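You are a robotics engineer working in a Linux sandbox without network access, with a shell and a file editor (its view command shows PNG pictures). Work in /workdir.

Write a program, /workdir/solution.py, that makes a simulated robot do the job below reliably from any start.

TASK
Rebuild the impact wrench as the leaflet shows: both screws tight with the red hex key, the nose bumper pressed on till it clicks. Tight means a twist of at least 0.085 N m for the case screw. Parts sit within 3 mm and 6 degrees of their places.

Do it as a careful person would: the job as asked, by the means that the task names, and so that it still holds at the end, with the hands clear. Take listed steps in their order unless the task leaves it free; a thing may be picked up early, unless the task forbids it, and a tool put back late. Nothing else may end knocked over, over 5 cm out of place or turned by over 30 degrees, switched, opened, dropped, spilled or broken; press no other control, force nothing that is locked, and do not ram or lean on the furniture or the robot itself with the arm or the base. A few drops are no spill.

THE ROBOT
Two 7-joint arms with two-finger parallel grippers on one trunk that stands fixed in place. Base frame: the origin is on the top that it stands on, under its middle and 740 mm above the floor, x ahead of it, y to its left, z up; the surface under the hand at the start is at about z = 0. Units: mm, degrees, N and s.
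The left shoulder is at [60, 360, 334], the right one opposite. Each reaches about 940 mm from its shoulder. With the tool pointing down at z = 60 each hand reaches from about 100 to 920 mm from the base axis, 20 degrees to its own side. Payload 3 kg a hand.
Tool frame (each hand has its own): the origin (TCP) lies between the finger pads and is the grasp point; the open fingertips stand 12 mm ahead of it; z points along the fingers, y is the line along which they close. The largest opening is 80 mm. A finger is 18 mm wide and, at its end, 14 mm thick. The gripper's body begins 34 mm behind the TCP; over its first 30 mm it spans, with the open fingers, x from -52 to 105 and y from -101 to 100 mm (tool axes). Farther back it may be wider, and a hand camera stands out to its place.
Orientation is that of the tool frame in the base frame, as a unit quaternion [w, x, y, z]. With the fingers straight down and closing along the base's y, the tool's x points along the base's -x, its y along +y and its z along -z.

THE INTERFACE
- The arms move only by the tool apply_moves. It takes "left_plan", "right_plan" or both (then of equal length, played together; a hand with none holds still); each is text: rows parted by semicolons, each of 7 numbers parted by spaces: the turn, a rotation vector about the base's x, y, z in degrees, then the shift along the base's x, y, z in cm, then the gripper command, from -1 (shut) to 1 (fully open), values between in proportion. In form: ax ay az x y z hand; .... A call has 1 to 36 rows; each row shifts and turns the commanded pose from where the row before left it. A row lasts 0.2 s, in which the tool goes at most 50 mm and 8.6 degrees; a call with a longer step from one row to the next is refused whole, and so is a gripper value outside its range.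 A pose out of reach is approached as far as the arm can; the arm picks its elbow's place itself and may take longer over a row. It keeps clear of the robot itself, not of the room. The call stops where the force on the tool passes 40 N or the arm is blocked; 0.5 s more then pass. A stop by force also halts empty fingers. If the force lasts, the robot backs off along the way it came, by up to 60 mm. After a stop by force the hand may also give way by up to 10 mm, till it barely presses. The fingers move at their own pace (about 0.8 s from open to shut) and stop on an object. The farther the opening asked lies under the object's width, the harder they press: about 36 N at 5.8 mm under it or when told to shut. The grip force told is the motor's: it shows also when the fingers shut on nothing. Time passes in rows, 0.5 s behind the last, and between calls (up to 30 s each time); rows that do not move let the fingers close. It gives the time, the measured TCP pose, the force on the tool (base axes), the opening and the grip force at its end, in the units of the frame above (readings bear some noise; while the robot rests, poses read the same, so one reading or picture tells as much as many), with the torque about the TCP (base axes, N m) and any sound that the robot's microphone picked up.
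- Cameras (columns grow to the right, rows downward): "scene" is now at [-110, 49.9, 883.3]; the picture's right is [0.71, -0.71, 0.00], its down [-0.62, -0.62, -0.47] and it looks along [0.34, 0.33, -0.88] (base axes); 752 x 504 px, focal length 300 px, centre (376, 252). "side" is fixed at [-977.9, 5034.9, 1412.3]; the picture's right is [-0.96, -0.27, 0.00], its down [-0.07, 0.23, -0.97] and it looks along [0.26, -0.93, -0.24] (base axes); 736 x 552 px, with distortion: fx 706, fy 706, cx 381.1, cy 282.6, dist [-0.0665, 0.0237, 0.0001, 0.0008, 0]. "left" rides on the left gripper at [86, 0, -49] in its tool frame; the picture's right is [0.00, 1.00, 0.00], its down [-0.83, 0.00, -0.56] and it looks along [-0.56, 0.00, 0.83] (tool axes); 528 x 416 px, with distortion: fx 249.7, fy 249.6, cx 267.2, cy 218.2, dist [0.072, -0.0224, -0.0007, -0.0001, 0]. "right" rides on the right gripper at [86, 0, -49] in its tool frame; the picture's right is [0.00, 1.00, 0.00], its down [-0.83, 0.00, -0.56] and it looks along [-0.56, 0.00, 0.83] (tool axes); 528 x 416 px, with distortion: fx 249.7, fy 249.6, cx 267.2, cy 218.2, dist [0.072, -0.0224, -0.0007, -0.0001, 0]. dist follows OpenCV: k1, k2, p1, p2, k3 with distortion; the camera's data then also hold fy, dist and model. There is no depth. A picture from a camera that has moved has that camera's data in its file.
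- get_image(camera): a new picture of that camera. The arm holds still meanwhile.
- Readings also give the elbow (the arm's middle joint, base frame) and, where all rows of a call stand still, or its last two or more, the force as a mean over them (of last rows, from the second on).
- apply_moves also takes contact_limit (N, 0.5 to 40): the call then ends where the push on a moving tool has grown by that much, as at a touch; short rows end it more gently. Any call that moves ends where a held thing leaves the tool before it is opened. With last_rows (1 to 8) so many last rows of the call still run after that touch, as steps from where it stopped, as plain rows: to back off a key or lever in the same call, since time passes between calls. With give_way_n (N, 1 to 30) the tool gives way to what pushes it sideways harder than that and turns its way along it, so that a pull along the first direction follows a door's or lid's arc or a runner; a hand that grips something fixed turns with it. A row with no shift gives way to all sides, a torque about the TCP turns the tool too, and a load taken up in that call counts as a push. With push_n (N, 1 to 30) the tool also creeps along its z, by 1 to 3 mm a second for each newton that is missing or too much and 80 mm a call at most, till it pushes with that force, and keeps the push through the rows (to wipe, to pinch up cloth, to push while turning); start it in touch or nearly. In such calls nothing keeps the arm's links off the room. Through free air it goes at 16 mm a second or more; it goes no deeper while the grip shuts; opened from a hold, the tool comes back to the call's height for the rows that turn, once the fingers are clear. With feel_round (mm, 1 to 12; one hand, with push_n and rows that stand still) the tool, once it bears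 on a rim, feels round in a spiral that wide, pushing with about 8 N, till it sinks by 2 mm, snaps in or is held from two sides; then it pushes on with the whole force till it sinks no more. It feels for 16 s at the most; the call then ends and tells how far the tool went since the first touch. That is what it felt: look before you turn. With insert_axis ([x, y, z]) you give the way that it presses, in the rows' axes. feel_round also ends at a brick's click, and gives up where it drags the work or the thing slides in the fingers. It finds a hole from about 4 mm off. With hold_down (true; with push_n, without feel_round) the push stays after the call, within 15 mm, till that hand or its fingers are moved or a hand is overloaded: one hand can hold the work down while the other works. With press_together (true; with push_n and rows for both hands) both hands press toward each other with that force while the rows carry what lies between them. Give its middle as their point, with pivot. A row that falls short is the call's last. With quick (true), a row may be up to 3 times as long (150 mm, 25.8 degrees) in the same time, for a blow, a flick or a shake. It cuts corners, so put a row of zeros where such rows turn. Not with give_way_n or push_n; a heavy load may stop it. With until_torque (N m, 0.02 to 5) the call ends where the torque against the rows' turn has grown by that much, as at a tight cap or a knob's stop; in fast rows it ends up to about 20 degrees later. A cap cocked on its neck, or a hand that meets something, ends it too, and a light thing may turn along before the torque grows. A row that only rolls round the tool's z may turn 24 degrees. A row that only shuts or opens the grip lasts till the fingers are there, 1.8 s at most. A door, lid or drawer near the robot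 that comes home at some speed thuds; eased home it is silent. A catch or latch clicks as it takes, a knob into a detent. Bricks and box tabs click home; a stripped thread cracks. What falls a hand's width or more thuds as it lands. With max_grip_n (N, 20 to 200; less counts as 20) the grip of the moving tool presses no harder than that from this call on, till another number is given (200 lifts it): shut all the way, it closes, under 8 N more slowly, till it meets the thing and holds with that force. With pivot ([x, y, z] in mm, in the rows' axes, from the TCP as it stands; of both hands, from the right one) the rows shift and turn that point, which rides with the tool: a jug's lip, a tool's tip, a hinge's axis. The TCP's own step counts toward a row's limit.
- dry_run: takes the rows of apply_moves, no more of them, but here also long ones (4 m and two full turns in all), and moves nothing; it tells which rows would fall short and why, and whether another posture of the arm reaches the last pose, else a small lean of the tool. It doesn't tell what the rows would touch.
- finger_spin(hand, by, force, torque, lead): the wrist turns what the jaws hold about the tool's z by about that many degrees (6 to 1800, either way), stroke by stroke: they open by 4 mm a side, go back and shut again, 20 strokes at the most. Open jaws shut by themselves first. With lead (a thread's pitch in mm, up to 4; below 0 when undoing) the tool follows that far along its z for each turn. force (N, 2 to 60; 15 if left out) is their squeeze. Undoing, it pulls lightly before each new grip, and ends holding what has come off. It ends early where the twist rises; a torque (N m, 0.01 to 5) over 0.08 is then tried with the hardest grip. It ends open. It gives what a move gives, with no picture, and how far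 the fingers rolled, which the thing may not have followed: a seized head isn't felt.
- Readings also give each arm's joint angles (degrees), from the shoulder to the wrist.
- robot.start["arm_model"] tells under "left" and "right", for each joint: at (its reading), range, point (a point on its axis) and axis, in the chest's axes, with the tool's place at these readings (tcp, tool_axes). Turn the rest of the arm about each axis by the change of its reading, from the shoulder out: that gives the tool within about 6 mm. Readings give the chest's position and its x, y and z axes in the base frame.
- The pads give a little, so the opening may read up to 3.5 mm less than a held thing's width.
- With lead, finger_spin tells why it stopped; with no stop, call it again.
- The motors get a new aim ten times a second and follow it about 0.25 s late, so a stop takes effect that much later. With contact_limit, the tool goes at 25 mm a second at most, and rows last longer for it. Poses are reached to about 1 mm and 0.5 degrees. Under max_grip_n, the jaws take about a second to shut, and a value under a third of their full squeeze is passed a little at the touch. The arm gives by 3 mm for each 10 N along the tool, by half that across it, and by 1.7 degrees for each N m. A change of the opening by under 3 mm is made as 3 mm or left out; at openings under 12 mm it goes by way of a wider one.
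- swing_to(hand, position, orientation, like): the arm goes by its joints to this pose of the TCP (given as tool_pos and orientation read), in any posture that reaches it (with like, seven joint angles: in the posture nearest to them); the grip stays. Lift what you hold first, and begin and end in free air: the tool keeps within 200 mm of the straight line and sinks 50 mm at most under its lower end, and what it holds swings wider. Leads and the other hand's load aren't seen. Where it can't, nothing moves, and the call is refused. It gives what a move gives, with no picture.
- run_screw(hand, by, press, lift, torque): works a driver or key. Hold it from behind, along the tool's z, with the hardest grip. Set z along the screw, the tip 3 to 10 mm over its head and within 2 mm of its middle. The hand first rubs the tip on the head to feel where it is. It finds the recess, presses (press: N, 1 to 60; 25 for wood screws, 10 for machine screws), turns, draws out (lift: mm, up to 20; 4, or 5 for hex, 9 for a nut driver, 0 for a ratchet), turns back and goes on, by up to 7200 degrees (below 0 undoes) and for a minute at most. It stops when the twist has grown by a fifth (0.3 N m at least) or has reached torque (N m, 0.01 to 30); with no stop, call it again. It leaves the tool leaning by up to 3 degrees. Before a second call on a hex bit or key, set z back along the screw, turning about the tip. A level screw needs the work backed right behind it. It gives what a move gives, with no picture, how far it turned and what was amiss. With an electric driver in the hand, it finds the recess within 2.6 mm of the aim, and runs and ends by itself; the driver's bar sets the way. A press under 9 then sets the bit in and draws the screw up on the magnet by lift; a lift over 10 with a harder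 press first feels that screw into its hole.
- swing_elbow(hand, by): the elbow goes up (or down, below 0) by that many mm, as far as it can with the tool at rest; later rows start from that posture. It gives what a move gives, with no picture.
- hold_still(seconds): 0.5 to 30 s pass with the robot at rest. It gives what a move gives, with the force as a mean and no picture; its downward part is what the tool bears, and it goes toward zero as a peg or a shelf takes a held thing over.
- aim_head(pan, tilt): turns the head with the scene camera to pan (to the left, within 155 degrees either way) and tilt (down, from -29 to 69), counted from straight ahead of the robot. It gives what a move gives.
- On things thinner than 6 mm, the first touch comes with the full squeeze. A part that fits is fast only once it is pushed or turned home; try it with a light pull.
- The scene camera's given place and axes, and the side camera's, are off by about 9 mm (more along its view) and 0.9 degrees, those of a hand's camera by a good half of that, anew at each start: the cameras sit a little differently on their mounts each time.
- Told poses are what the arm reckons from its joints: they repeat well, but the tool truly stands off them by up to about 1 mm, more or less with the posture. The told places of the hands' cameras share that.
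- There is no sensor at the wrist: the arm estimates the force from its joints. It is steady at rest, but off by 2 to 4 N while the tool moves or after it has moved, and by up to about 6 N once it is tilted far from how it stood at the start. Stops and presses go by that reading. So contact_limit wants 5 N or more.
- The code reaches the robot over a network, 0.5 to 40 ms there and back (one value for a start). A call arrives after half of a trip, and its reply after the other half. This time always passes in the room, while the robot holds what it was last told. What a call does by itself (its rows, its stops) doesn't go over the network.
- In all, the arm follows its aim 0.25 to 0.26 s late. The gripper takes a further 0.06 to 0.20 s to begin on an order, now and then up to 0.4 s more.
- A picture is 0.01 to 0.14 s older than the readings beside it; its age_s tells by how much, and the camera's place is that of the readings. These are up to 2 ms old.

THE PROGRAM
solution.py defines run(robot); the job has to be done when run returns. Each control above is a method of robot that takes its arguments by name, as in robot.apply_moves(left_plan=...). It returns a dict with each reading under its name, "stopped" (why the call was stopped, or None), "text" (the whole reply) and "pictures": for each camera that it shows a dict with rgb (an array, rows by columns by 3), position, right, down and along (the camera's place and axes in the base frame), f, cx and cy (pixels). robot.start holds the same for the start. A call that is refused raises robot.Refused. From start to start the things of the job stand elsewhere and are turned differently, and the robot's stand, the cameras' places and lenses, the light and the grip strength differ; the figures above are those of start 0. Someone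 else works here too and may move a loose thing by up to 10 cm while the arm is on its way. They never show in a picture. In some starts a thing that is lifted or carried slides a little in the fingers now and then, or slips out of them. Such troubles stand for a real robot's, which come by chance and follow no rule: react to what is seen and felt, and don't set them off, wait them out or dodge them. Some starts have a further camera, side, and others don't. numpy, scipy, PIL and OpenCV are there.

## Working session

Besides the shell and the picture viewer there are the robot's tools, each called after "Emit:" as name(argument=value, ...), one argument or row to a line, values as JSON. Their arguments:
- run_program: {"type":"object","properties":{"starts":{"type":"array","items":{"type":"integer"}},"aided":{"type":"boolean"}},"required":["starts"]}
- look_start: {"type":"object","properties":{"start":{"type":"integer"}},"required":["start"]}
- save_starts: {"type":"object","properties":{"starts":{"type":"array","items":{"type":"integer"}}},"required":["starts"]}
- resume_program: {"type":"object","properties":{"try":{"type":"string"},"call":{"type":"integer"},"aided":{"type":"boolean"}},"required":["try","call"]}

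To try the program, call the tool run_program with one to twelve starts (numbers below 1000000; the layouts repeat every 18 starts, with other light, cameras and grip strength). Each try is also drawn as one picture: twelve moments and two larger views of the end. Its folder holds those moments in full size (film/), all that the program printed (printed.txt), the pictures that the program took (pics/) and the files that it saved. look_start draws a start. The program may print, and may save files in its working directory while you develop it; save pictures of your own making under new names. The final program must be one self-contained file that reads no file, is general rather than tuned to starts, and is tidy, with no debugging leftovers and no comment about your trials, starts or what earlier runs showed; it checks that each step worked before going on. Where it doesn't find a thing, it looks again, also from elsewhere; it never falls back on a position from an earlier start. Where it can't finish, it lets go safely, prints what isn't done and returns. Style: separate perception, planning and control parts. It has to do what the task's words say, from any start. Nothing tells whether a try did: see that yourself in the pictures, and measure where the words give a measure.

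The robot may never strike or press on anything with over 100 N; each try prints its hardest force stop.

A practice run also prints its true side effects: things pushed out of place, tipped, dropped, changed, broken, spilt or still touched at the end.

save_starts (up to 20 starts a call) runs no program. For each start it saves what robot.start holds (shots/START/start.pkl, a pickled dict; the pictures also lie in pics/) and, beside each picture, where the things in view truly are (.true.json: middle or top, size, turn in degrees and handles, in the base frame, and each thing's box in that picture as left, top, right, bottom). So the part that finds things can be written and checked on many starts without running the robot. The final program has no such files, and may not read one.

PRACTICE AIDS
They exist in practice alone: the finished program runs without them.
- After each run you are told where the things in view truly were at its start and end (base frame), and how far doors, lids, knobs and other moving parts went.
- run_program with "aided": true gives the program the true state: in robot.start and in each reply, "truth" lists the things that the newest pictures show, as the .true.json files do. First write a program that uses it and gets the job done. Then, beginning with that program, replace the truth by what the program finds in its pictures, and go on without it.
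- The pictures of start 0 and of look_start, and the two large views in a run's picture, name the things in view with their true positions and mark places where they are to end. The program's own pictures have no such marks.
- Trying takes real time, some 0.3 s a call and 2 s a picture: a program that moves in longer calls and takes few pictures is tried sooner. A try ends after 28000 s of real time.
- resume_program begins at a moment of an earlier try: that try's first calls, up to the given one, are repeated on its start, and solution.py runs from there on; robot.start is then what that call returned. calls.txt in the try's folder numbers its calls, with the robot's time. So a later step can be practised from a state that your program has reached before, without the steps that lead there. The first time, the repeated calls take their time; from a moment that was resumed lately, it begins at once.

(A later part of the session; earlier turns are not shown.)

```bash
cd /workdir && cat dev/rs.py; for b in 033 035 036 037 038 039 040 041 042 043 044 045; do python3 dev/rs.py $b | cut -c1-330 | sed 's/\.0\([/TN ]\)/\1/g'; done; grep -h run_s runs/0[345]*/log.txt | grep -o 'stopped: .*' | cut -c1-110 | sed 's/[0-9.]\+/N/g' | sort | uniq -c | sort -rn
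```

```text
import glob,re,sys,collections
rows=[]
for f in sorted(glob.glob('/workdir/runs/*/log.txt')):
    run=f.split('/')[3]
    if run[:3]<sys.argv[1]: continue
    miss=None; last=None; t0=0; out=[]
    for l in open(f):
        m=re.search(r'MISS key (\w) ([\d.]+) tool (\S+) (\S+)',l)
        if m: miss=float(m[2]); t0=float(l.split()[0])
        if '> tighten' in l: out.append('|')
        m=re.search(r'run_s (\w) <(\S+) (\S+) (\S+) y(\S+) t(\S+)>.*turned: (\S+)(.*)',l)
        if m:
            why=m[8]; w='T' if 'twist' in why else 'NR' if 'no recess' in why else 'LEFT' if 'left its' in why else 'SLID' if 'slid off' in why else 'NT' if 'no touch' in why else '' if not why.strip() else why[:30]
            out.append('%s/%s%s/t%.0f'%('%.1f'%miss if miss is not None else '-',m[7],w,float(m[6])))
    if out: print(run[4:],' '.join(out)[:330])
start54 | 1.2/341/t1 3.4/784/t1 4/333T/t1 | 1.2/664/t2 0.8/794/t3 1.2/254T/t3
start55 | 0.9/0NR/t1 1.4/41/t3 2.7/0.0SLID/t1 0.8/0NT/t2 0.8/679/t6 0.9/676/t5 1.5/218T/t10 | 0.1/0NT/t2 0.4/0NR/t1 0.5/393/t1 0.5/222/t3 1.5/534/t2 1.5/141/t2 2.9/460T/t2
start57 | 0.8/0NR/t1 1.3/0NR/t1 1.6/0.0SLID/t1 1.4/0NT/t2 1/754/t2 1/784/t2 1.4/5T/t3 | 1.7/263/t4 0.8/41/t4 1.8/0NR/t3 2.2/0NR/t2 2/0NR/t3 0.9/5T/t4
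start59 | 1.4/787/t2 1.9/394/t3 1.2/474/t5 2.1/0NR/t5 0.6/0.0SLID/t6 2.4/41/t5 1.7/0T/t4 0.4/263T/t2 | 1.1/221/t2 1.1/444/t4 1.9/210/t4 0.3/393/t5 1.8/370T/t5
start61 | 1.2/0NR/t0 1.1/0NR/t0 1.6/0NR/t1 0.7/0NR/t1 1.2/50T/t0 1.5/171/t3 0.6/0NR/t1 0.5/0NR/t0 1.1/21/t3 0.1/221.0LEFT/t3 0.7/0NR/t2 0.6/291/t5 0.2/0NR/t3 1.4/342/t6 0.3/794/t7 0.4/165T/t7 | 0.4/233/t12 0.4/574/t12 0.4/101/t12 1.1/101/t13 0.7/50T/t2
start62 | 0.7/235.0LEFT/t2 1/0NR/t1 1/221/t2 4.1/191/t2 0.9/471/t2 0.9/464T/t1 | 1.4/584/t1 0.5/481/t1 5.6/312/t0 5.3/5T/t1
start66 | | 0.8/824/t1 0.3/161NR/t1 0.7/287T/t3 4/5T/t2 | 1.5/0NR/t2 1/0NR/t2 1.3/61NR/t2 0.9/364/t3 1.9/424/t4 1.9/454/t4 1.8/15T/t4 1.3/0T/t3
start67 | 1.5/0NR/t2 0.2/0NR/t2 0.8/0.0SLID/t1 1.2/0NT/t1 2.1/687/t3 7.4/0NR/t4 6.6/5T/t5 1/0NR/t2 2.3/0.0SLID/t0 2.6/787/t6 5.4/0NR/t4 1.8/147T/t4 1.5/5T/t3 | 1.6/466/t10 0.2/393/t10 0.9/81/t4 0.6/101/t5 1.1/61/t5 0.9/405T/t5 1.7/5T/t3 2.9/0NR/t3 0.9/0NR/t3 1.3/101/t5 1.2/4T/t4 2.4/
start68 | 3.8/585/t1 3.4/0NR/t1 1/494/t1 1.8/271/t2 1.8/51T/t3 1.2/5T/t2 | 1.4/564/t2 1.8/211/t2 1/580T/t4 2.8/5T/t4
start69 | 0.8/0NR/t1 0.7/0NR/t2 0.8/91/t1 0.2/294/t1 0.6/0NR/t1 1.2/383/t1 1.1/530T/t2 0.9/0T/t2 | 2.4/476/t1 0.6/749/t2 1.3/121/t1 0.5/287T/t3 1.4/0NR/t3 1.8/5T/t4
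start71 | 1.5/0NR/t1 1.2/525/t1 1.9/0NR/t1 0.2/311/t0 6.7/0NR/t2 0.8/402/t0 0.4/189T/t3 1/0T/t2 | 1.9/685/t2 0.2/805/t3 5.9/0NR/t8 3.2/0NR/t8 1.6/303T/t7 4.4/0T/t1
start73 | -/362/t2 -/0NR/t1 -/0NR/t1 -/0.0SLID/t1 -/0NT/t0 -/668/t4 -/619/t5 -/187T/t7 -/5T/t6 | -/342/t9 -/485/t10 -/393/t11 -/218T/t5 -/5T/t1
start74 | -/0NR/t0 -/0NR/t2 -/0NR/t0 -/0NR/t1 -/340/t0 -/653/t0 -/0NR/t2 -/196T/t2 -/5T/t2 | -/171/t1 -/294/t1 -/294/t1 -/21T/t1 -/6T/t1
start76 | -/784/t1 -/211/t1 -/301NR/t1 -/5T/t1 -/20T/t1 | -/0NR/t1 -/0NR/t2 -/605/t2 -/614/t2 -/81T/t2 -/0T/t2
start90 | -/131/t1 -/774/t1 -/171/t1 -/0NR/t0 -/526 | stopped: the work gives way/t2 -/242/t2 -/180T/t2 -/71/t3 -/0NR/t1 -/0T/t1 | -/0NR/t1 -/352/t2 -/574/t4 -/422/t4 -/0 | stopped: the arm has no roo/t6 -/0 | stopped: the arm has no roo/t7 -/5T/t4 -/0 | stopped: the arm has no roo/t4 -/0 | 
start95 | 0.4/374/t2 1.2/709/t1 1/334/t1 2/98T/t1 1.9/5T/t1 | 0.5/383/t4 1.3/614/t4 0.1/121/t4 0.8/51T/t4 0.5/0T/t2
start108 | -/0NR/t2 -/382/t0 -/754/t1 -/164T/t1 -/0T/t0 | -/584/t1 -/231/t1 -/435T/t2 -/36T/t3
start109 | -/342/t0 -/101/t0 -/739/t1 -/0NR/t1 -/546/t3 -/107T/t3 -/0T/t2 | -/676/t2 -/719/t3 -/333T/t5 -/5T/t7 -/5T/t7
start111 | -/311/t2 -/754/t2 -/66T/t1 -/37T/t1 | -/353/t1 -/0NR/t1 -/121/t1 -/381/t1 -/0NR/t2 -/566T/t2 -/0T/t3
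start113 | -/0NR/t2 -/303 | stopped: the work gives way/t1 -/384/t0 -/253/t1 -/391/t2 -/145T/t2 -/452/t2 -/0NR/t3 -/0.0SLID/t3 -/0NT/t3 -/5T/t11 -/0NR/t3 -/5T/t4 | -/689/t12 -/0NR/t3 -/456/t4 -/401T/t4 -/5T/t2
start116 | -/371/t1 -/0NR/t1 -/382/t1 -/240/t1 -/240/t2 -/80T/t0 -/36T/t2 | -/363.0SLID/t2 -/0NR/t1 -/0NR/t2 -/151/t2 -/784/t2 -/713T/t2 -/0T/t3
start117 | -/353/t4 -/101/t4 -/354/t4 -/135T/t3 -/52T/t4 | -/162/t5 -/262 | stopped: the work gives way/t6 -/374/t8 -/354/t9 -/272/t10 -/324/t9 -/393/t11 -/0NR/t3 -/333T/t3 -/5T/t2
start112 | 0.9/624/t0 0.8/714/t1 0.9/5T/t1 2.3/0NR/t1 1.2/36T/t1 | 5.1/696/t1 3.6/0NR/t0 3.1/684/t2 4/0NR/t1 2.5/501/t2 5.2/329T/t2 4/0T/t2
start115 | 1.4/0NR/t1 0.5/0NR/t0 0.5/271/t1 2.5/644/t1 1.9/241/t1 0.6/171/t2 3.2/0NR/t3 0.2/67T/t3 1.2/5T/t3 | 1/486/t3 1.1/659/t4 1.6/516T/t5 1.1/35T/t7
start118 | | 0.1/0NR/t2 0.5/278 | stopped: the work gives way/t1 1.4/536/t2 0.9/353/t3 0.8/384/t3 1.5/82T/t3 0.9/334/t5 1.3/5T/t4 0.4/51T/t4 | 2/61NR/t0 2.3/464/t6 0.4/395/t10 1.7/393/t1 1.8/95T/t1
start119 | 1/181/t1 1.6/0NR/t1 1.7/746/t1 2/536/t1 3.2/21T/t1 1.7/35T/t1 | 1.6/401/t1 1.3/230/t1 1.6/774/t2 0.6/5T/t1 2.1/19T/t2
start66 | | 0.8/824/t1 0.3/161NR/t1 0.7/287T/t3 4/5T/t2 | 1.5/0NR/t2 1/0NR/t2 1.3/61NR/t2 0.9/364/t3 1.9/424/t4 1.9/454/t4 1.8/15T/t4 1.3/0T/t3
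start67 | 1.5/0NR/t2 0.2/0NR/t2 0.8/0.0SLID/t1 1.2/0NT/t1 2.1/687/t3 7.4/0NR/t4 6.6/5T/t5 1/0NR/t2 2.3/0.0SLID/t0 2.6/787/t6 5.4/0NR/t4 1.8/147T/t4 1.5/5T/t3 | 1.6/466/t10 0.2/393/t10 0.9/81/t4 0.6/101/t5 1.1/61/t5 0.9/405T/t5 1.7/5T/t3 2.9/0NR/t3 0.9/0NR/t3 1.3/101/t5 1.2/4T/t4 2.4/
start68 | 3.8/585/t1 3.4/0NR/t1 1/494/t1 1.8/271/t2 1.8/51T/t3 1.2/5T/t2 | 1.4/564/t2 1.8/211/t2 1/580T/t4 2.8/5T/t4
start69 | 0.8/0NR/t1 0.7/0NR/t2 0.8/91/t1 0.2/294/t1 0.6/0NR/t1 1.2/383/t1 1.1/530T/t2 0.9/0T/t2 | 2.4/476/t1 0.6/749/t2 1.3/121/t1 0.5/287T/t3 1.4/0NR/t3 1.8/5T/t4
start71 | 1.5/0NR/t1 1.2/525/t1 1.9/0NR/t1 0.2/311/t0 6.7/0NR/t2 0.8/402/t0 0.4/189T/t3 1/0T/t2 | 1.9/685/t2 0.2/805/t3 5.9/0NR/t8 3.2/0NR/t8 1.6/303T/t7 4.4/0T/t1
start73 | -/362/t2 -/0NR/t1 -/0NR/t1 -/0.0SLID/t1 -/0NT/t0 -/668/t4 -/619/t5 -/187T/t7 -/5T/t6 | -/342/t9 -/485/t10 -/393/t11 -/218T/t5 -/5T/t1
start74 | -/0NR/t0 -/0NR/t2 -/0NR/t0 -/0NR/t1 -/340/t0 -/653/t0 -/0NR/t2 -/196T/t2 -/5T/t2 | -/171/t1 -/294/t1 -/294/t1 -/21T/t1 -/6T/t1
start76 | -/784/t1 -/211/t1 -/301NR/t1 -/5T/t1 -/20T/t1 | -/0NR/t1 -/0NR/t2 -/605/t2 -/614/t2 -/81T/t2 -/0T/t2
start90 | -/131/t1 -/774/t1 -/171/t1 -/0NR/t0 -/526 | stopped: the work gives way/t2 -/242/t2 -/180T/t2 -/71/t3 -/0NR/t1 -/0T/t1 | -/0NR/t1 -/352/t2 -/574/t4 -/422/t4 -/0 | stopped: the arm has no roo/t6 -/0 | stopped: the arm has no roo/t7 -/5T/t4 -/0 | stopped: the arm has no roo/t4 -/0 | 
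start95 | 0.4/374/t2 1.2/709/t1 1/334/t1 2/98T/t1 1.9/5T/t1 | 0.5/383/t4 1.3/614/t4 0.1/121/t4 0.8/51T/t4 0.5/0T/t2
start108 | -/0NR/t2 -/382/t0 -/754/t1 -/164T/t1 -/0T/t0 | -/584/t1 -/231/t1 -/435T/t2 -/36T/t3
start109 | -/342/t0 -/101/t0 -/739/t1 -/0NR/t1 -/546/t3 -/107T/t3 -/0T/t2 | -/676/t2 -/719/t3 -/333T/t5 -/5T/t7 -/5T/t7
start111 | -/311/t2 -/754/t2 -/66T/t1 -/37T/t1 | -/353/t1 -/0NR/t1 -/121/t1 -/381/t1 -/0NR/t2 -/566T/t2 -/0T/t3
start113 | -/0NR/t2 -/303 | stopped: the work gives way/t1 -/384/t0 -/253/t1 -/391/t2 -/145T/t2 -/452/t2 -/0NR/t3 -/0.0SLID/t3 -/0NT/t3 -/5T/t11 -/0NR/t3 -/5T/t4 | -/689/t12 -/0NR/t3 -/456/t4 -/401T/t4 -/5T/t2
start116 | -/371/t1 -/0NR/t1 -/382/t1 -/240/t1 -/240/t2 -/80T/t0 -/36T/t2 | -/363.0SLID/t2 -/0NR/t1 -/0NR/t2 -/151/t2 -/784/t2 -/713T/t2 -/0T/t3
start117 | -/353/t4 -/101/t4 -/354/t4 -/135T/t3 -/52T/t4 | -/162/t5 -/262 | stopped: the work gives way/t6 -/374/t8 -/354/t9 -/272/t10 -/324/t9 -/393/t11 -/0NR/t3 -/333T/t3 -/5T/t2
start112 | 0.9/624/t0 0.8/714/t1 0.9/5T/t1 2.3/0NR/t1 1.2/36T/t1 | 5.1/696/t1 3.6/0NR/t0 3.1/684/t2 4/0NR/t1 2.5/501/t2 5.2/329T/t2 4/0T/t2
start115 | 1.4/0NR/t1 0.5/0NR/t0 0.5/271/t1 2.5/644/t1 1.9/241/t1 0.6/171/t2 3.2/0NR/t3 0.2/67T/t3 1.2/5T/t3 | 1/486/t3 1.1/659/t4 1.6/516T/t5 1.1/35T/t7
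start118 | | 0.1/0NR/t2 0.5/278 | stopped: the work gives way/t1 1.4/536/t2 0.9/353/t3 0.8/384/t3 1.5/82T/t3 0.9/334/t5 1.3/5T/t4 0.4/51T/t4 | 2/61NR/t0 2.3/464/t6 0.4/395/t10 1.7/393/t1 1.8/95T/t1
start119 | 1/181/t1 1.6/0NR/t1 1.7/746/t1 2/536/t1 3.2/21T/t1 1.7/35T/t1 | 1.6/401/t1 1.3/230/t1 1.6/774/t2 0.6/5T/t1 2.1/19T/t2
start66 | | 0.8/824/t1 0.3/161NR/t1 0.7/287T/t3 4/5T/t2 | 1.5/0NR/t2 1/0NR/t2 1.3/61NR/t2 0.9/364/t3 1.9/424/t4 1.9/454/t4 1.8/15T/t4 1.3/0T/t3
start67 | 1.5/0NR/t2 0.2/0NR/t2 0.8/0.0SLID/t1 1.2/0NT/t1 2.1/687/t3 7.4/0NR/t4 6.6/5T/t5 1/0NR/t2 2.3/0.0SLID/t0 2.6/787/t6 5.4/0NR/t4 1.8/147T/t4 1.5/5T/t3 | 1.6/466/t10 0.2/393/t10 0.9/81/t4 0.6/101/t5 1.1/61/t5 0.9/405T/t5 1.7/5T/t3 2.9/0NR/t3 0.9/0NR/t3 1.3/101/t5 1.2/4T/t4 2.4/
start68 | 3.8/585/t1 3.4/0NR/t1 1/494/t1 1.8/271/t2 1.8/51T/t3 1.2/5T/t2 | 1.4/564/t2 1.8/211/t2 1/580T/t4 2.8/5T/t4
start69 | 0.8/0NR/t1 0.7/0NR/t2 0.8/91/t1 0.2/294/t1 0.6/0NR/t1 1.2/383/t1 1.1/530T/t2 0.9/0T/t2 | 2.4/476/t1 0.6/749/t2 1.3/121/t1 0.5/287T/t3 1.4/0NR/t3 1.8/5T/t4
start71 | 1.5/0NR/t1 1.2/525/t1 1.9/0NR/t1 0.2/311/t0 6.7/0NR/t2 0.8/402/t0 0.4/189T/t3 1/0T/t2 | 1.9/685/t2 0.2/805/t3 5.9/0NR/t8 3.2/0NR/t8 1.6/303T/t7 4.4/0T/t1
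start73 | -/362/t2 -/0NR/t1 -/0NR/t1 -/0.0SLID/t1 -/0NT/t0 -/668/t4 -/619/t5 -/187T/t7 -/5T/t6 | -/342/t9 -/485/t10 -/393/t11 -/218T/t5 -/5T/t1
start74 | -/0NR/t0 -/0NR/t2 -/0NR/t0 -/0NR/t1 -/340/t0 -/653/t0 -/0NR/t2 -/196T/t2 -/5T/t2 | -/171/t1 -/294/t1 -/294/t1 -/21T/t1 -/6T/t1
start76 | -/784/t1 -/211/t1 -/301NR/t1 -/5T/t1 -/20T/t1 | -/0NR/t1 -/0NR/t2 -/605/t2 -/614/t2 -/81T/t2 -/0T/t2
start90 | -/131/t1 -/774/t1 -/171/t1 -/0NR/t0 -/526 | stopped: the work gives way/t2 -/242/t2 -/180T/t2 -/71/t3 -/0NR/t1 -/0T/t1 | -/0NR/t1 -/352/t2 -/574/t4 -/422/t4 -/0 | stopped: the arm has no roo/t6 -/0 | stopped: the arm has no roo/t7 -/5T/t4 -/0 | stopped: the arm has no roo/t4 -/0 | 
start95 | 0.4/374/t2 1.2/709/t1 1/334/t1 2/98T/t1 1.9/5T/t1 | 0.5/383/t4 1.3/614/t4 0.1/121/t4 0.8/51T/t4 0.5/0T/t2
start108 | -/0NR/t2 -/382/t0 -/754/t1 -/164T/t1 -/0T/t0 | -/584/t1 -/231/t1 -/435T/t2 -/36T/t3
start109 | -/342/t0 -/101/t0 -/739/t1 -/0NR/t1 -/546/t3 -/107T/t3 -/0T/t2 | -/676/t2 -/719/t3 -/333T/t5 -/5T/t7 -/5T/t7
start111 | -/311/t2 -/754/t2 -/66T/t1 -/37T/t1 | -/353/t1 -/0NR/t1 -/121/t1 -/381/t1 -/0NR/t2 -/566T/t2 -/0T/t3
start113 | -/0NR/t2 -/303 | stopped: the work gives way/t1 -/384/t0 -/253/t1 -/391/t2 -/145T/t2 -/452/t2 -/0NR/t3 -/0.0SLID/t3 -/0NT/t3 -/5T/t11 -/0NR/t3 -/5T/t4 | -/689/t12 -/0NR/t3 -/456/t4 -/401T/t4 -/5T/t2
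start116 | -/371/t1 -/0NR/t1 -/382/t1 -/240/t1 -/240/t2 -/80T/t0 -/36T/t2 | -/363.0SLID/t2 -/0NR/t1 -/0NR/t2 -/151/t2 -/784/t2 -/713T/t2 -/0T/t3
start117 | -/353/t4 -/101/t4 -/354/t4 -/135T/t3 -/52T/t4 | -/162/t5 -/262 | stopped: the work gives way/t6 -/374/t8 -/354/t9 -/272/t10 -/324/t9 -/393/t11 -/0NR/t3 -/333T/t3 -/5T/t2
start112 | 0.9/624/t0 0.8/714/t1 0.9/5T/t1 2.3/0NR/t1 1.2/36T/t1 | 5.1/696/t1 3.6/0NR/t0 3.1/684/t2 4/0NR/t1 2.5/501/t2 5.2/329T/t2 4/0T/t2
start115 | 1.4/0NR/t1 0.5/0NR/t0 0.5/271/t1 2.5/644/t1 1.9/241/t1 0.6/171/t2 3.2/0NR/t3 0.2/67T/t3 1.2/5T/t3 | 1/486/t3 1.1/659/t4 1.6/516T/t5 1.1/35T/t7
start118 | | 0.1/0NR/t2 0.5/278 | stopped: the work gives way/t1 1.4/536/t2 0.9/353/t3 0.8/384/t3 1.5/82T/t3 0.9/334/t5 1.3/5T/t4 0.4/51T/t4 | 2/61NR/t0 2.3/464/t6 0.4/395/t10 1.7/393/t1 1.8/95T/t1
start119 | 1/181/t1 1.6/0NR/t1 1.7/746/t1 2/536/t1 3.2/21T/t1 1.7/35T/t1 | 1.6/401/t1 1.3/230/t1 1.6/774/t2 0.6/5T/t1 2.1/19T/t2
start66 | | 0.8/824/t1 0.3/161NR/t1 0.7/287T/t3 4/5T/t2 | 1.5/0NR/t2 1/0NR/t2 1.3/61NR/t2 0.9/364/t3 1.9/424/t4 1.9/454/t4 1.8/15T/t4 1.3/0T/t3
start67 | 1.5/0NR/t2 0.2/0NR/t2 0.8/0.0SLID/t1 1.2/0NT/t1 2.1/687/t3 7.4/0NR/t4 6.6/5T/t5 1/0NR/t2 2.3/0.0SLID/t0 2.6/787/t6 5.4/0NR/t4 1.8/147T/t4 1.5/5T/t3 | 1.6/466/t10 0.2/393/t10 0.9/81/t4 0.6/101/t5 1.1/61/t5 0.9/405T/t5 1.7/5T/t3 2.9/0NR/t3 0.9/0NR/t3 1.3/101/t5 1.2/4T/t4 2.4/
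start68 | 3.8/585/t1 3.4/0NR/t1 1/494/t1 1.8/271/t2 1.8/51T/t3 1.2/5T/t2 | 1.4/564/t2 1.8/211/t2 1/580T/t4 2.8/5T/t4
start69 | 0.8/0NR/t1 0.7/0NR/t2 0.8/91/t1 0.2/294/t1 0.6/0NR/t1 1.2/383/t1 1.1/530T/t2 0.9/0T/t2 | 2.4/476/t1 0.6/749/t2 1.3/121/t1 0.5/287T/t3 1.4/0NR/t3 1.8/5T/t4
start71 | 1.5/0NR/t1 1.2/525/t1 1.9/0NR/t1 0.2/311/t0 6.7/0NR/t2 0.8/402/t0 0.4/189T/t3 1/0T/t2 | 1.9/685/t2 0.2/805/t3 5.9/0NR/t8 3.2/0NR/t8 1.6/303T/t7 4.4/0T/t1
start73 | -/362/t2 -/0NR/t1 -/0NR/t1 -/0.0SLID/t1 -/0NT/t0 -/668/t4 -/619/t5 -/187T/t7 -/5T/t6 | -/342/t9 -/485/t10 -/393/t11 -/218T/t5 -/5T/t1
start74 | -/0NR/t0 -/0NR/t2 -/0NR/t0 -/0NR/t1 -/340/t0 -/653/t0 -/0NR/t2 -/196T/t2 -/5T/t2 | -/171/t1 -/294/t1 -/294/t1 -/21T/t1 -/6T/t1
start76 | -/784/t1 -/211/t1 -/301NR/t1 -/5T/t1 -/20T/t1 | -/0NR/t1 -/0NR/t2 -/605/t2 -/614/t2 -/81T/t2 -/0T/t2
start90 | -/131/t1 -/774/t1 -/171/t1 -/0NR/t0 -/526 | stopped: the work gives way/t2 -/242/t2 -/180T/t2 -/71/t3 -/0NR/t1 -/0T/t1 | -/0NR/t1 -/352/t2 -/574/t4 -/422/t4 -/0 | stopped: the arm has no roo/t6 -/0 | stopped: the arm has no roo/t7 -/5T/t4 -/0 | stopped: the arm has no roo/t4 -/0 | 
start95 | 0.4/374/t2 1.2/709/t1 1/334/t1 2/98T/t1 1.9/5T/t1 | 0.5/383/t4 1.3/614/t4 0.1/121/t4 0.8/51T/t4 0.5/0T/t2
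start108 | -/0NR/t2 -/382/t0 -/754/t1 -/164T/t1 -/0T/t0 | -/584/t1 -/231/t1 -/435T/t2 -/36T/t3
start109 | -/342/t0 -/101/t0 -/739/t1 -/0NR/t1 -/546/t3 -/107T/t3 -/0T/t2 | -/676/t2 -/719/t3 -/333T/t5 -/5T/t7 -/5T/t7
start111 | -/311/t2 -/754/t2 -/66T/t1 -/37T/t1 | -/353/t1 -/0NR/t1 -/121/t1 -/381/t1 -/0NR/t2 -/566T/t2 -/0T/t3
start113 | -/0NR/t2 -/303 | stopped: the work gives way/t1 -/384/t0 -/253/t1 -/391/t2 -/145T/t2 -/452/t2 -/0NR/t3 -/0.0SLID/t3 -/0NT/t3 -/5T/t11 -/0NR/t3 -/5T/t4 | -/689/t12 -/0NR/t3 -/456/t4 -/401T/t4 -/5T/t2
start116 | -/371/t1 -/0NR/t1 -/382/t1 -/240/t1 -/240/t2 -/80T/t0 -/36T/t2 | -/363.0SLID/t2 -/0NR/t1 -/0NR/t2 -/151/t2 -/784/t2 -/713T/t2 -/0T/t3
start117 | -/353/t4 -/101/t4 -/354/t4 -/135T/t3 -/52T/t4 | -/162/t5 -/262 | stopped: the work gives way/t6 -/374/t8 -/354/t9 -/272/t10 -/324/t9 -/393/t11 -/0NR/t3 -/333T/t3 -/5T/t2
start112 | 0.9/624/t0 0.8/714/t1 0.9/5T/t1 2.3/0NR/t1 1.2/36T/t1 | 5.1/696/t1 3.6/0NR/t0 3.1/684/t2 4/0NR/t1 2.5/501/t2 5.2/329T/t2 4/0T/t2
start115 | 1.4/0NR/t1 0.5/0NR/t0 0.5/271/t1 2.5/644/t1 1.9/241/t1 0.6/171/t2 3.2/0NR/t3 0.2/67T/t3 1.2/5T/t3 | 1/486/t3 1.1/659/t4 1.6/516T/t5 1.1/35T/t7
start118 | | 0.1/0NR/t2 0.5/278 | stopped: the work gives way/t1 1.4/536/t2 0.9/353/t3 0.8/384/t3 1.5/82T/t3 0.9/334/t5 1.3/5T/t4 0.4/51T/t4 | 2/61NR/t0 2.3/464/t6 0.4/395/t10 1.7/393/t1 1.8/95T/t1
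start119 | 1/181/t1 1.6/0NR/t1 1.7/746/t1 2/536/t1 3.2/21T/t1 1.7/35T/t1 | 1.6/401/t1 1.3/230/t1 1.6/774/t2 0.6/5T/t1 2.1/19T/t2
start66 | | 0.8/824/t1 0.3/161NR/t1 0.7/287T/t3 4/5T/t2 | 1.5/0NR/t2 1/0NR/t2 1.3/61NR/t2 0.9/364/t3 1.9/424/t4 1.9/454/t4 1.8/15T/t4 1.3/0T/t3
start67 | 1.5/0NR/t2 0.2/0NR/t2 0.8/0.0SLID/t1 1.2/0NT/t1 2.1/687/t3 7.4/0NR/t4 6.6/5T/t5 1/0NR/t2 2.3/0.0SLID/t0 2.6/787/t6 5.4/0NR/t4 1.8/147T/t4 1.5/5T/t3 | 1.6/466/t10 0.2/393/t10 0.9/81/t4 0.6/101/t5 1.1/61/t5 0.9/405T/t5 1.7/5T/t3 2.9/0NR/t3 0.9/0NR/t3 1.3/101/t5 1.2/4T/t4 2.4/
start68 | 3.8/585/t1 3.4/0NR/t1 1/494/t1 1.8/271/t2 1.8/51T/t3 1.2/5T/t2 | 1.4/564/t2 1.8/211/t2 1/580T/t4 2.8/5T/t4
start69 | 0.8/0NR/t1 0.7/0NR/t2 0.8/91/t1 0.2/294/t1 0.6/0NR/t1 1.2/383/t1 1.1/530T/t2 0.9/0T/t2 | 2.4/476/t1 0.6/749/t2 1.3/121/t1 0.5/287T/t3 1.4/0NR/t3 1.8/5T/t4
< truncated lines 106-113 >
start111 | -/311/t2 -/754/t2 -/66T/t1 -/37T/t1 | -/353/t1 -/0NR/t1 -/121/t1 -/381/t1 -/0NR/t2 -/566T/t2 -/0T/t3
start113 | -/0NR/t2 -/303 | stopped: the work gives way/t1 -/384/t0 -/253/t1 -/391/t2 -/145T/t2 -/452/t2 -/0NR/t3 -/0.0SLID/t3 -/0NT/t3 -/5T/t11 -/0NR/t3 -/5T/t4 | -/689/t12 -/0NR/t3 -/456/t4 -/401T/t4 -/5T/t2
start116 | -/371/t1 -/0NR/t1 -/382/t1 -/240/t1 -/240/t2 -/80T/t0 -/36T/t2 | -/363.0SLID/t2 -/0NR/t1 -/0NR/t2 -/151/t2 -/784/t2 -/713T/t2 -/0T/t3
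start117 | -/353/t4 -/101/t4 -/354/t4 -/135T/t3 -/52T/t4 | -/162/t5 -/262 | stopped: the work gives way/t6 -/374/t8 -/354/t9 -/272/t10 -/324/t9 -/393/t11 -/0NR/t3 -/333T/t3 -/5T/t2
start112 | 0.9/624/t0 0.8/714/t1 0.9/5T/t1 2.3/0NR/t1 1.2/36T/t1 | 5.1/696/t1 3.6/0NR/t0 3.1/684/t2 4/0NR/t1 2.5/501/t2 5.2/329T/t2 4/0T/t2
start115 | 1.4/0NR/t1 0.5/0NR/t0 0.5/271/t1 2.5/644/t1 1.9/241/t1 0.6/171/t2 3.2/0NR/t3 0.2/67T/t3 1.2/5T/t3 | 1/486/t3 1.1/659/t4 1.6/516T/t5 1.1/35T/t7
start118 | | 0.1/0NR/t2 0.5/278 | stopped: the work gives way/t1 1.4/536/t2 0.9/353/t3 0.8/384/t3 1.5/82T/t3 0.9/334/t5 1.3/5T/t4 0.4/51T/t4 | 2/61NR/t0 2.3/464/t6 0.4/395/t10 1.7/393/t1 1.8/95T/t1
start119 | 1/181/t1 1.6/0NR/t1 1.7/746/t1 2/536/t1 3.2/21T/t1 1.7/35T/t1 | 1.6/401/t1 1.3/230/t1 1.6/774/t2 0.6/5T/t1 2.1/19T/t2
start67 | 1.5/0NR/t2 0.2/0NR/t2 0.8/0.0SLID/t1 1.2/0NT/t1 2.1/687/t3 7.4/0NR/t4 6.6/5T/t5 1/0NR/t2 2.3/0.0SLID/t0 2.6/787/t6 5.4/0NR/t4 1.8/147T/t4 1.5/5T/t3 | 1.6/466/t10 0.2/393/t10 0.9/81/t4 0.6/101/t5 1.1/61/t5 0.9/405T/t5 1.7/5T/t3 2.9/0NR/t3 0.9/0NR/t3 1.3/101/t5 1.2/4T/t4 2.4/
start68 | 3.8/585/t1 3.4/0NR/t1 1/494/t1 1.8/271/t2 1.8/51T/t3 1.2/5T/t2 | 1.4/564/t2 1.8/211/t2 1/580T/t4 2.8/5T/t4
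start69 | 0.8/0NR/t1 0.7/0NR/t2 0.8/91/t1 0.2/294/t1 0.6/0NR/t1 1.2/383/t1 1.1/530T/t2 0.9/0T/t2 | 2.4/476/t1 0.6/749/t2 1.3/121/t1 0.5/287T/t3 1.4/0NR/t3 1.8/5T/t4
start71 | 1.5/0NR/t1 1.2/525/t1 1.9/0NR/t1 0.2/311/t0 6.7/0NR/t2 0.8/402/t0 0.4/189T/t3 1/0T/t2 | 1.9/685/t2 0.2/805/t3 5.9/0NR/t8 3.2/0NR/t8 1.6/303T/t7 4.4/0T/t1
start73 | -/362/t2 -/0NR/t1 -/0NR/t1 -/0.0SLID/t1 -/0NT/t0 -/668/t4 -/619/t5 -/187T/t7 -/5T/t6 | -/342/t9 -/485/t10 -/393/t11 -/218T/t5 -/5T/t1
start74 | -/0NR/t0 -/0NR/t2 -/0NR/t0 -/0NR/t1 -/340/t0 -/653/t0 -/0NR/t2 -/196T/t2 -/5T/t2 | -/171/t1 -/294/t1 -/294/t1 -/21T/t1 -/6T/t1
start76 | -/784/t1 -/211/t1 -/301NR/t1 -/5T/t1 -/20T/t1 | -/0NR/t1 -/0NR/t2 -/605/t2 -/614/t2 -/81T/t2 -/0T/t2
start90 | -/131/t1 -/774/t1 -/171/t1 -/0NR/t0 -/526 | stopped: the work gives way/t2 -/242/t2 -/180T/t2 -/71/t3 -/0NR/t1 -/0T/t1 | -/0NR/t1 -/352/t2 -/574/t4 -/422/t4 -/0 | stopped: the arm has no roo/t6 -/0 | stopped: the arm has no roo/t7 -/5T/t4 -/0 | stopped: the arm has no roo/t4 -/0 | 
start95 | 0.4/374/t2 1.2/709/t1 1/334/t1 2/98T/t1 1.9/5T/t1 | 0.5/383/t4 1.3/614/t4 0.1/121/t4 0.8/51T/t4 0.5/0T/t2
start108 | -/0NR/t2 -/382/t0 -/754/t1 -/164T/t1 -/0T/t0 | -/584/t1 -/231/t1 -/435T/t2 -/36T/t3
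start109 | -/342/t0 -/101/t0 -/739/t1 -/0NR/t1 -/546/t3 -/107T/t3 -/0T/t2 | -/676/t2 -/719/t3 -/333T/t5 -/5T/t7 -/5T/t7
start111 | -/311/t2 -/754/t2 -/66T/t1 -/37T/t1 | -/353/t1 -/0NR/t1 -/121/t1 -/381/t1 -/0NR/t2 -/566T/t2 -/0T/t3
start113 | -/0NR/t2 -/303 | stopped: the work gives way/t1 -/384/t0 -/253/t1 -/391/t2 -/145T/t2 -/452/t2 -/0NR/t3 -/0.0SLID/t3 -/0NT/t3 -/5T/t11 -/0NR/t3 -/5T/t4 | -/689/t12 -/0NR/t3 -/456/t4 -/401T/t4 -/5T/t2
start116 | -/371/t1 -/0NR/t1 -/382/t1 -/240/t1 -/240/t2 -/80T/t0 -/36T/t2 | -/363.0SLID/t2 -/0NR/t1 -/0NR/t2 -/151/t2 -/784/t2 -/713T/t2 -/0T/t3
start117 | -/353/t4 -/101/t4 -/354/t4 -/135T/t3 -/52T/t4 | -/162/t5 -/262 | stopped: the work gives way/t6 -/374/t8 -/354/t9 -/272/t10 -/324/t9 -/393/t11 -/0NR/t3 -/333T/t3 -/5T/t2
start112 | 0.9/624/t0 0.8/714/t1 0.9/5T/t1 2.3/0NR/t1 1.2/36T/t1 | 5.1/696/t1 3.6/0NR/t0 3.1/684/t2 4/0NR/t1 2.5/501/t2 5.2/329T/t2 4/0T/t2
start115 | 1.4/0NR/t1 0.5/0NR/t0 0.5/271/t1 2.5/644/t1 1.9/241/t1 0.6/171/t2 3.2/0NR/t3 0.2/67T/t3 1.2/5T/t3 | 1/486/t3 1.1/659/t4 1.6/516T/t5 1.1/35T/t7
start118 | | 0.1/0NR/t2 0.5/278 | stopped: the work gives way/t1 1.4/536/t2 0.9/353/t3 0.8/384/t3 1.5/82T/t3 0.9/334/t5 1.3/5T/t4 0.4/51T/t4 | 2/61NR/t0 2.3/464/t6 0.4/395/t10 1.7/393/t1 1.8/95T/t1
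start119 | 1/181/t1 1.6/0NR/t1 1.7/746/t1 2/536/t1 3.2/21T/t1 1.7/35T/t1 | 1.6/401/t1 1.3/230/t1 1.6/774/t2 0.6/5T/t1 2.1/19T/t2
start73 | -/362/t2 -/0NR/t1 -/0NR/t1 -/0.0SLID/t1 -/0NT/t0 -/668/t4 -/619/t5 -/187T/t7 -/5T/t6 | -/342/t9 -/485/t10 -/393/t11 -/218T/t5 -/5T/t1
start74 | -/0NR/t0 -/0NR/t2 -/0NR/t0 -/0NR/t1 -/340/t0 -/653/t0 -/0NR/t2 -/196T/t2 -/5T/t2 | -/171/t1 -/294/t1 -/294/t1 -/21T/t1 -/6T/t1
start76 | -/784/t1 -/211/t1 -/301NR/t1 -/5T/t1 -/20T/t1 | -/0NR/t1 -/0NR/t2 -/605/t2 -/614/t2 -/81T/t2 -/0T/t2
start90 | -/131/t1 -/774/t1 -/171/t1 -/0NR/t0 -/526 | stopped: the work gives way/t2 -/242/t2 -/180T/t2 -/71/t3 -/0NR/t1 -/0T/t1 | -/0NR/t1 -/352/t2 -/574/t4 -/422/t4 -/0 | stopped: the arm has no roo/t6 -/0 | stopped: the arm has no roo/t7 -/5T/t4 -/0 | stopped: the arm has no roo/t4 -/0 | 
start95 | 0.4/374/t2 1.2/709/t1 1/334/t1 2/98T/t1 1.9/5T/t1 | 0.5/383/t4 1.3/614/t4 0.1/121/t4 0.8/51T/t4 0.5/0T/t2
start108 | -/0NR/t2 -/382/t0 -/754/t1 -/164T/t1 -/0T/t0 | -/584/t1 -/231/t1 -/435T/t2 -/36T/t3
start109 | -/342/t0 -/101/t0 -/739/t1 -/0NR/t1 -/546/t3 -/107T/t3 -/0T/t2 | -/676/t2 -/719/t3 -/333T/t5 -/5T/t7 -/5T/t7
start111 | -/311/t2 -/754/t2 -/66T/t1 -/37T/t1 | -/353/t1 -/0NR/t1 -/121/t1 -/381/t1 -/0NR/t2 -/566T/t2 -/0T/t3
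start113 | -/0NR/t2 -/303 | stopped: the work gives way/t1 -/384/t0 -/253/t1 -/391/t2 -/145T/t2 -/452/t2 -/0NR/t3 -/0.0SLID/t3 -/0NT/t3 -/5T/t11 -/0NR/t3 -/5T/t4 | -/689/t12 -/0NR/t3 -/456/t4 -/401T/t4 -/5T/t2
start116 | -/371/t1 -/0NR/t1 -/382/t1 -/240/t1 -/240/t2 -/80T/t0 -/36T/t2 | -/363.0SLID/t2 -/0NR/t1 -/0NR/t2 -/151/t2 -/784/t2 -/713T/t2 -/0T/t3
start117 | -/353/t4 -/101/t4 -/354/t4 -/135T/t3 -/52T/t4 | -/162/t5 -/262 | stopped: the work gives way/t6 -/374/t8 -/354/t9 -/272/t10 -/324/t9 -/393/t11 -/0NR/t3 -/333T/t3 -/5T/t2
start112 | 0.9/624/t0 0.8/714/t1 0.9/5T/t1 2.3/0NR/t1 1.2/36T/t1 | 5.1/696/t1 3.6/0NR/t0 3.1/684/t2 4/0NR/t1 2.5/501/t2 5.2/329T/t2 4/0T/t2
start115 | 1.4/0NR/t1 0.5/0NR/t0 0.5/271/t1 2.5/644/t1 1.9/241/t1 0.6/171/t2 3.2/0NR/t3 0.2/67T/t3 1.2/5T/t3 | 1/486/t3 1.1/659/t4 1.6/516T/t5 1.1/35T/t7
start118 | | 0.1/0NR/t2 0.5/278 | stopped: the work gives way/t1 1.4/536/t2 0.9/353/t3 0.8/384/t3 1.5/82T/t3 0.9/334/t5 1.3/5T/t4 0.4/51T/t4 | 2/61NR/t0 2.3/464/t6 0.4/395/t10 1.7/393/t1 1.8/95T/t1
start119 | 1/181/t1 1.6/0NR/t1 1.7/746/t1 2/536/t1 3.2/21T/t1 1.7/35T/t1 | 1.6/401/t1 1.3/230/t1 1.6/774/t2 0.6/5T/t1 2.1/19T/t2
start95 | 0.4/374/t2 1.2/709/t1 1/334/t1 2/98T/t1 1.9/5T/t1 | 0.5/383/t4 1.3/614/t4 0.1/121/t4 0.8/51T/t4 0.5/0T/t2
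start108 | -/0NR/t2 -/382/t0 -/754/t1 -/164T/t1 -/0T/t0 | -/584/t1 -/231/t1 -/435T/t2 -/36T/t3
start109 | -/342/t0 -/101/t0 -/739/t1 -/0NR/t1 -/546/t3 -/107T/t3 -/0T/t2 | -/676/t2 -/719/t3 -/333T/t5 -/5T/t7 -/5T/t7
start111 | -/311/t2 -/754/t2 -/66T/t1 -/37T/t1 | -/353/t1 -/0NR/t1 -/121/t1 -/381/t1 -/0NR/t2 -/566T/t2 -/0T/t3
start113 | -/0NR/t2 -/303 | stopped: the work gives way/t1 -/384/t0 -/253/t1 -/391/t2 -/145T/t2 -/452/t2 -/0NR/t3 -/0.0SLID/t3 -/0NT/t3 -/5T/t11 -/0NR/t3 -/5T/t4 | -/689/t12 -/0NR/t3 -/456/t4 -/401T/t4 -/5T/t2
start116 | -/371/t1 -/0NR/t1 -/382/t1 -/240/t1 -/240/t2 -/80T/t0 -/36T/t2 | -/363.0SLID/t2 -/0NR/t1 -/0NR/t2 -/151/t2 -/784/t2 -/713T/t2 -/0T/t3
start117 | -/353/t4 -/101/t4 -/354/t4 -/135T/t3 -/52T/t4 | -/162/t5 -/262 | stopped: the work gives way/t6 -/374/t8 -/354/t9 -/272/t10 -/324/t9 -/393/t11 -/0NR/t3 -/333T/t3 -/5T/t2
start112 | 0.9/624/t0 0.8/714/t1 0.9/5T/t1 2.3/0NR/t1 1.2/36T/t1 | 5.1/696/t1 3.6/0NR/t0 3.1/684/t2 4/0NR/t1 2.5/501/t2 5.2/329T/t2 4/0T/t2
start115 | 1.4/0NR/t1 0.5/0NR/t0 0.5/271/t1 2.5/644/t1 1.9/241/t1 0.6/171/t2 3.2/0NR/t3 0.2/67T/t3 1.2/5T/t3 | 1/486/t3 1.1/659/t4 1.6/516T/t5 1.1/35T/t7
start118 | | 0.1/0NR/t2 0.5/278 | stopped: the work gives way/t1 1.4/536/t2 0.9/353/t3 0.8/384/t3 1.5/82T/t3 0.9/334/t5 1.3/5T/t4 0.4/51T/t4 | 2/61NR/t0 2.3/464/t6 0.4/395/t10 1.7/393/t1 1.8/95T/t1
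start119 | 1/181/t1 1.6/0NR/t1 1.7/746/t1 2/536/t1 3.2/21T/t1 1.7/35T/t1 | 1.6/401/t1 1.3/230/t1 1.6/774/t2 0.6/5T/t1 2.1/19T/t2
start95 | 0.4/374/t2 1.2/709/t1 1/334/t1 2/98T/t1 1.9/5T/t1 | 0.5/383/t4 1.3/614/t4 0.1/121/t4 0.8/51T/t4 0.5/0T/t2
start108 | -/0NR/t2 -/382/t0 -/754/t1 -/164T/t1 -/0T/t0 | -/584/t1 -/231/t1 -/435T/t2 -/36T/t3
start109 | -/342/t0 -/101/t0 -/739/t1 -/0NR/t1 -/546/t3 -/107T/t3 -/0T/t2 | -/676/t2 -/719/t3 -/333T/t5 -/5T/t7 -/5T/t7
start111 | -/311/t2 -/754/t2 -/66T/t1 -/37T/t1 | -/353/t1 -/0NR/t1 -/121/t1 -/381/t1 -/0NR/t2 -/566T/t2 -/0T/t3
start113 | -/0NR/t2 -/303 | stopped: the work gives way/t1 -/384/t0 -/253/t1 -/391/t2 -/145T/t2 -/452/t2 -/0NR/t3 -/0.0SLID/t3 -/0NT/t3 -/5T/t11 -/0NR/t3 -/5T/t4 | -/689/t12 -/0NR/t3 -/456/t4 -/401T/t4 -/5T/t2
start116 | -/371/t1 -/0NR/t1 -/382/t1 -/240/t1 -/240/t2 -/80T/t0 -/36T/t2 | -/363.0SLID/t2 -/0NR/t1 -/0NR/t2 -/151/t2 -/784/t2 -/713T/t2 -/0T/t3
start117 | -/353/t4 -/101/t4 -/354/t4 -/135T/t3 -/52T/t4 | -/162/t5 -/262 | stopped: the work gives way/t6 -/374/t8 -/354/t9 -/272/t10 -/324/t9 -/393/t11 -/0NR/t3 -/333T/t3 -/5T/t2
start112 | 0.9/624/t0 0.8/714/t1 0.9/5T/t1 2.3/0NR/t1 1.2/36T/t1 | 5.1/696/t1 3.6/0NR/t0 3.1/684/t2 4/0NR/t1 2.5/501/t2 5.2/329T/t2 4/0T/t2
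start115 | 1.4/0NR/t1 0.5/0NR/t0 0.5/271/t1 2.5/644/t1 1.9/241/t1 0.6/171/t2 3.2/0NR/t3 0.2/67T/t3 1.2/5T/t3 | 1/486/t3 1.1/659/t4 1.6/516T/t5 1.1/35T/t7
start118 | | 0.1/0NR/t2 0.5/278 | stopped: the work gives way/t1 1.4/536/t2 0.9/353/t3 0.8/384/t3 1.5/82T/t3 0.9/334/t5 1.3/5T/t4 0.4/51T/t4 | 2/61NR/t0 2.3/464/t6 0.4/395/t10 1.7/393/t1 1.8/95T/t1
start119 | 1/181/t1 1.6/0NR/t1 1.7/746/t1 2/536/t1 3.2/21T/t1 1.7/35T/t1 | 1.6/401/t1 1.3/230/t1 1.6/774/t2 0.6/5T/t1 2.1/19T/t2
start95 | 0.4/374/t2 1.2/709/t1 1/334/t1 2/98T/t1 1.9/5T/t1 | 0.5/383/t4 1.3/614/t4 0.1/121/t4 0.8/51T/t4 0.5/0T/t2
start108 | -/0NR/t2 -/382/t0 -/754/t1 -/164T/t1 -/0T/t0 | -/584/t1 -/231/t1 -/435T/t2 -/36T/t3
start109 | -/342/t0 -/101/t0 -/739/t1 -/0NR/t1 -/546/t3 -/107T/t3 -/0T/t2 | -/676/t2 -/719/t3 -/333T/t5 -/5T/t7 -/5T/t7
start111 | -/311/t2 -/754/t2 -/66T/t1 -/37T/t1 | -/353/t1 -/0NR/t1 -/121/t1 -/381/t1 -/0NR/t2 -/566T/t2 -/0T/t3
start113 | -/0NR/t2 -/303 | stopped: the work gives way/t1 -/384/t0 -/253/t1 -/391/t2 -/145T/t2 -/452/t2 -/0NR/t3 -/0.0SLID/t3 -/0NT/t3 -/5T/t11 -/0NR/t3 -/5T/t4 | -/689/t12 -/0NR/t3 -/456/t4 -/401T/t4 -/5T/t2
start116 | -/371/t1 -/0NR/t1 -/382/t1 -/240/t1 -/240/t2 -/80T/t0 -/36T/t2 | -/363.0SLID/t2 -/0NR/t1 -/0NR/t2 -/151/t2 -/784/t2 -/713T/t2 -/0T/t3
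start117 | -/353/t4 -/101/t4 -/354/t4 -/135T/t3 -/52T/t4 | -/162/t5 -/262 | stopped: the work gives way/t6 -/374/t8 -/354/t9 -/272/t10 -/324/t9 -/393/t11 -/0NR/t3 -/333T/t3 -/5T/t2
start112 | 0.9/624/t0 0.8/714/t1 0.9/5T/t1 2.3/0NR/t1 1.2/36T/t1 | 5.1/696/t1 3.6/0NR/t0 3.1/684/t2 4/0NR/t1 2.5/501/t2 5.2/329T/t2 4/0T/t2
start115 | 1.4/0NR/t1 0.5/0NR/t0 0.5/271/t1 2.5/644/t1 1.9/241/t1 0.6/171/t2 3.2/0NR/t3 0.2/67T/t3 1.2/5T/t3 | 1/486/t3 1.1/659/t4 1.6/516T/t5 1.1/35T/t7
start118 | | 0.1/0NR/t2 0.5/278 | stopped: the work gives way/t1 1.4/536/t2 0.9/353/t3 0.8/384/t3 1.5/82T/t3 0.9/334/t5 1.3/5T/t4 0.4/51T/t4 | 2/61NR/t0 2.3/464/t6 0.4/395/t10 1.7/393/t1 1.8/95T/t1
start119 | 1/181/t1 1.6/0NR/t1 1.7/746/t1 2/536/t1 3.2/21T/t1 1.7/35T/t1 | 1.6/401/t1 1.3/230/t1 1.6/774/t2 0.6/5T/t1 2.1/19T/t2
start95 | 0.4/374/t2 1.2/709/t1 1/334/t1 2/98T/t1 1.9/5T/t1 | 0.5/383/t4 1.3/614/t4 0.1/121/t4 0.8/51T/t4 0.5/0T/t2
start108 | -/0NR/t2 -/382/t0 -/754/t1 -/164T/t1 -/0T/t0 | -/584/t1 -/231/t1 -/435T/t2 -/36T/t3
start109 | -/342/t0 -/101/t0 -/739/t1 -/0NR/t1 -/546/t3 -/107T/t3 -/0T/t2 | -/676/t2 -/719/t3 -/333T/t5 -/5T/t7 -/5T/t7
start111 | -/311/t2 -/754/t2 -/66T/t1 -/37T/t1 | -/353/t1 -/0NR/t1 -/121/t1 -/381/t1 -/0NR/t2 -/566T/t2 -/0T/t3
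start113 | -/0NR/t2 -/303 | stopped: the work gives way/t1 -/384/t0 -/253/t1 -/391/t2 -/145T/t2 -/452/t2 -/0NR/t3 -/0.0SLID/t3 -/0NT/t3 -/5T/t11 -/0NR/t3 -/5T/t4 | -/689/t12 -/0NR/t3 -/456/t4 -/401T/t4 -/5T/t2
start116 | -/371/t1 -/0NR/t1 -/382/t1 -/240/t1 -/240/t2 -/80T/t0 -/36T/t2 | -/363.0SLID/t2 -/0NR/t1 -/0NR/t2 -/151/t2 -/784/t2 -/713T/t2 -/0T/t3
start117 | -/353/t4 -/101/t4 -/354/t4 -/135T/t3 -/52T/t4 | -/162/t5 -/262 | stopped: the work gives way/t6 -/374/t8 -/354/t9 -/272/t10 -/324/t9 -/393/t11 -/0NR/t3 -/333T/t3 -/5T/t2
start112 | 0.9/624/t0 0.8/714/t1 0.9/5T/t1 2.3/0NR/t1 1.2/36T/t1 | 5.1/696/t1 3.6/0NR/t0 3.1/684/t2 4/0NR/t1 2.5/501/t2 5.2/329T/t2 4/0T/t2
start115 | 1.4/0NR/t1 0.5/0NR/t0 0.5/271/t1 2.5/644/t1 1.9/241/t1 0.6/171/t2 3.2/0NR/t3 0.2/67T/t3 1.2/5T/t3 | 1/486/t3 1.1/659/t4 1.6/516T/t5 1.1/35T/t7
start118 | | 0.1/0NR/t2 0.5/278 | stopped: the work gives way/t1 1.4/536/t2 0.9/353/t3 0.8/384/t3 1.5/82T/t3 0.9/334/t5 1.3/5T/t4 0.4/51T/t4 | 2/61NR/t0 2.3/464/t6 0.4/395/t10 1.7/393/t1 1.8/95T/t1
start119 | 1/181/t1 1.6/0NR/t1 1.7/746/t1 2/536/t1 3.2/21T/t1 1.7/35T/t1 | 1.6/401/t1 1.3/230/t1 1.6/774/t2 0.6/5T/t1 2.1/19T/t2
start108 | -/0NR/t2 -/382/t0 -/754/t1 -/164T/t1 -/0T/t0 | -/584/t1 -/231/t1 -/435T/t2 -/36T/t3
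start109 | -/342/t0 -/101/t0 -/739/t1 -/0NR/t1 -/546/t3 -/107T/t3 -/0T/t2 | -/676/t2 -/719/t3 -/333T/t5 -/5T/t7 -/5T/t7
start111 | -/311/t2 -/754/t2 -/66T/t1 -/37T/t1 | -/353/t1 -/0NR/t1 -/121/t1 -/381/t1 -/0NR/t2 -/566T/t2 -/0T/t3
start113 | -/0NR/t2 -/303 | stopped: the work gives way/t1 -/384/t0 -/253/t1 -/391/t2 -/145T/t2 -/452/t2 -/0NR/t3 -/0.0SLID/t3 -/0NT/t3 -/5T/t11 -/0NR/t3 -/5T/t4 | -/689/t12 -/0NR/t3 -/456/t4 -/401T/t4 -/5T/t2
start116 | -/371/t1 -/0NR/t1 -/382/t1 -/240/t1 -/240/t2 -/80T/t0 -/36T/t2 | -/363.0SLID/t2 -/0NR/t1 -/0NR/t2 -/151/t2 -/784/t2 -/713T/t2 -/0T/t3
start117 | -/353/t4 -/101/t4 -/354/t4 -/135T/t3 -/52T/t4 | -/162/t5 -/262 | stopped: the work gives way/t6 -/374/t8 -/354/t9 -/272/t10 -/324/t9 -/393/t11 -/0NR/t3 -/333T/t3 -/5T/t2
start112 | 0.9/624/t0 0.8/714/t1 0.9/5T/t1 2.3/0NR/t1 1.2/36T/t1 | 5.1/696/t1 3.6/0NR/t0 3.1/684/t2 4/0NR/t1 2.5/501/t2 5.2/329T/t2 4/0T/t2
start115 | 1.4/0NR/t1 0.5/0NR/t0 0.5/271/t1 2.5/644/t1 1.9/241/t1 0.6/171/t2 3.2/0NR/t3 0.2/67T/t3 1.2/5T/t3 | 1/486/t3 1.1/659/t4 1.6/516T/t5 1.1/35T/t7
start118 | | 0.1/0NR/t2 0.5/278 | stopped: the work gives way/t1 1.4/536/t2 0.9/353/t3 0.8/384/t3 1.5/82T/t3 0.9/334/t5 1.3/5T/t4 0.4/51T/t4 | 2/61NR/t0 2.3/464/t6 0.4/395/t10 1.7/393/t1 1.8/95T/t1
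start119 | 1/181/t1 1.6/0NR/t1 1.7/746/t1 2/536/t1 3.2/21T/t1 1.7/35T/t1 | 1.6/401/t1 1.3/230/t1 1.6/774/t2 0.6/5T/t1 2.1/19T/t2
    115 stopped: the twist has grown
     81 stopped: the bit has found no recess
     16 stopped: the arm has no room here
     13 stopped: the bit has slid off the head
     13 stopped: no touch within N cm
      5 stopped: the work gives way under the push
      3 stopped: the bit has left its recess
      2 stopped: the force on the tool passed its limit at N N (the readings are from after the stop)
```

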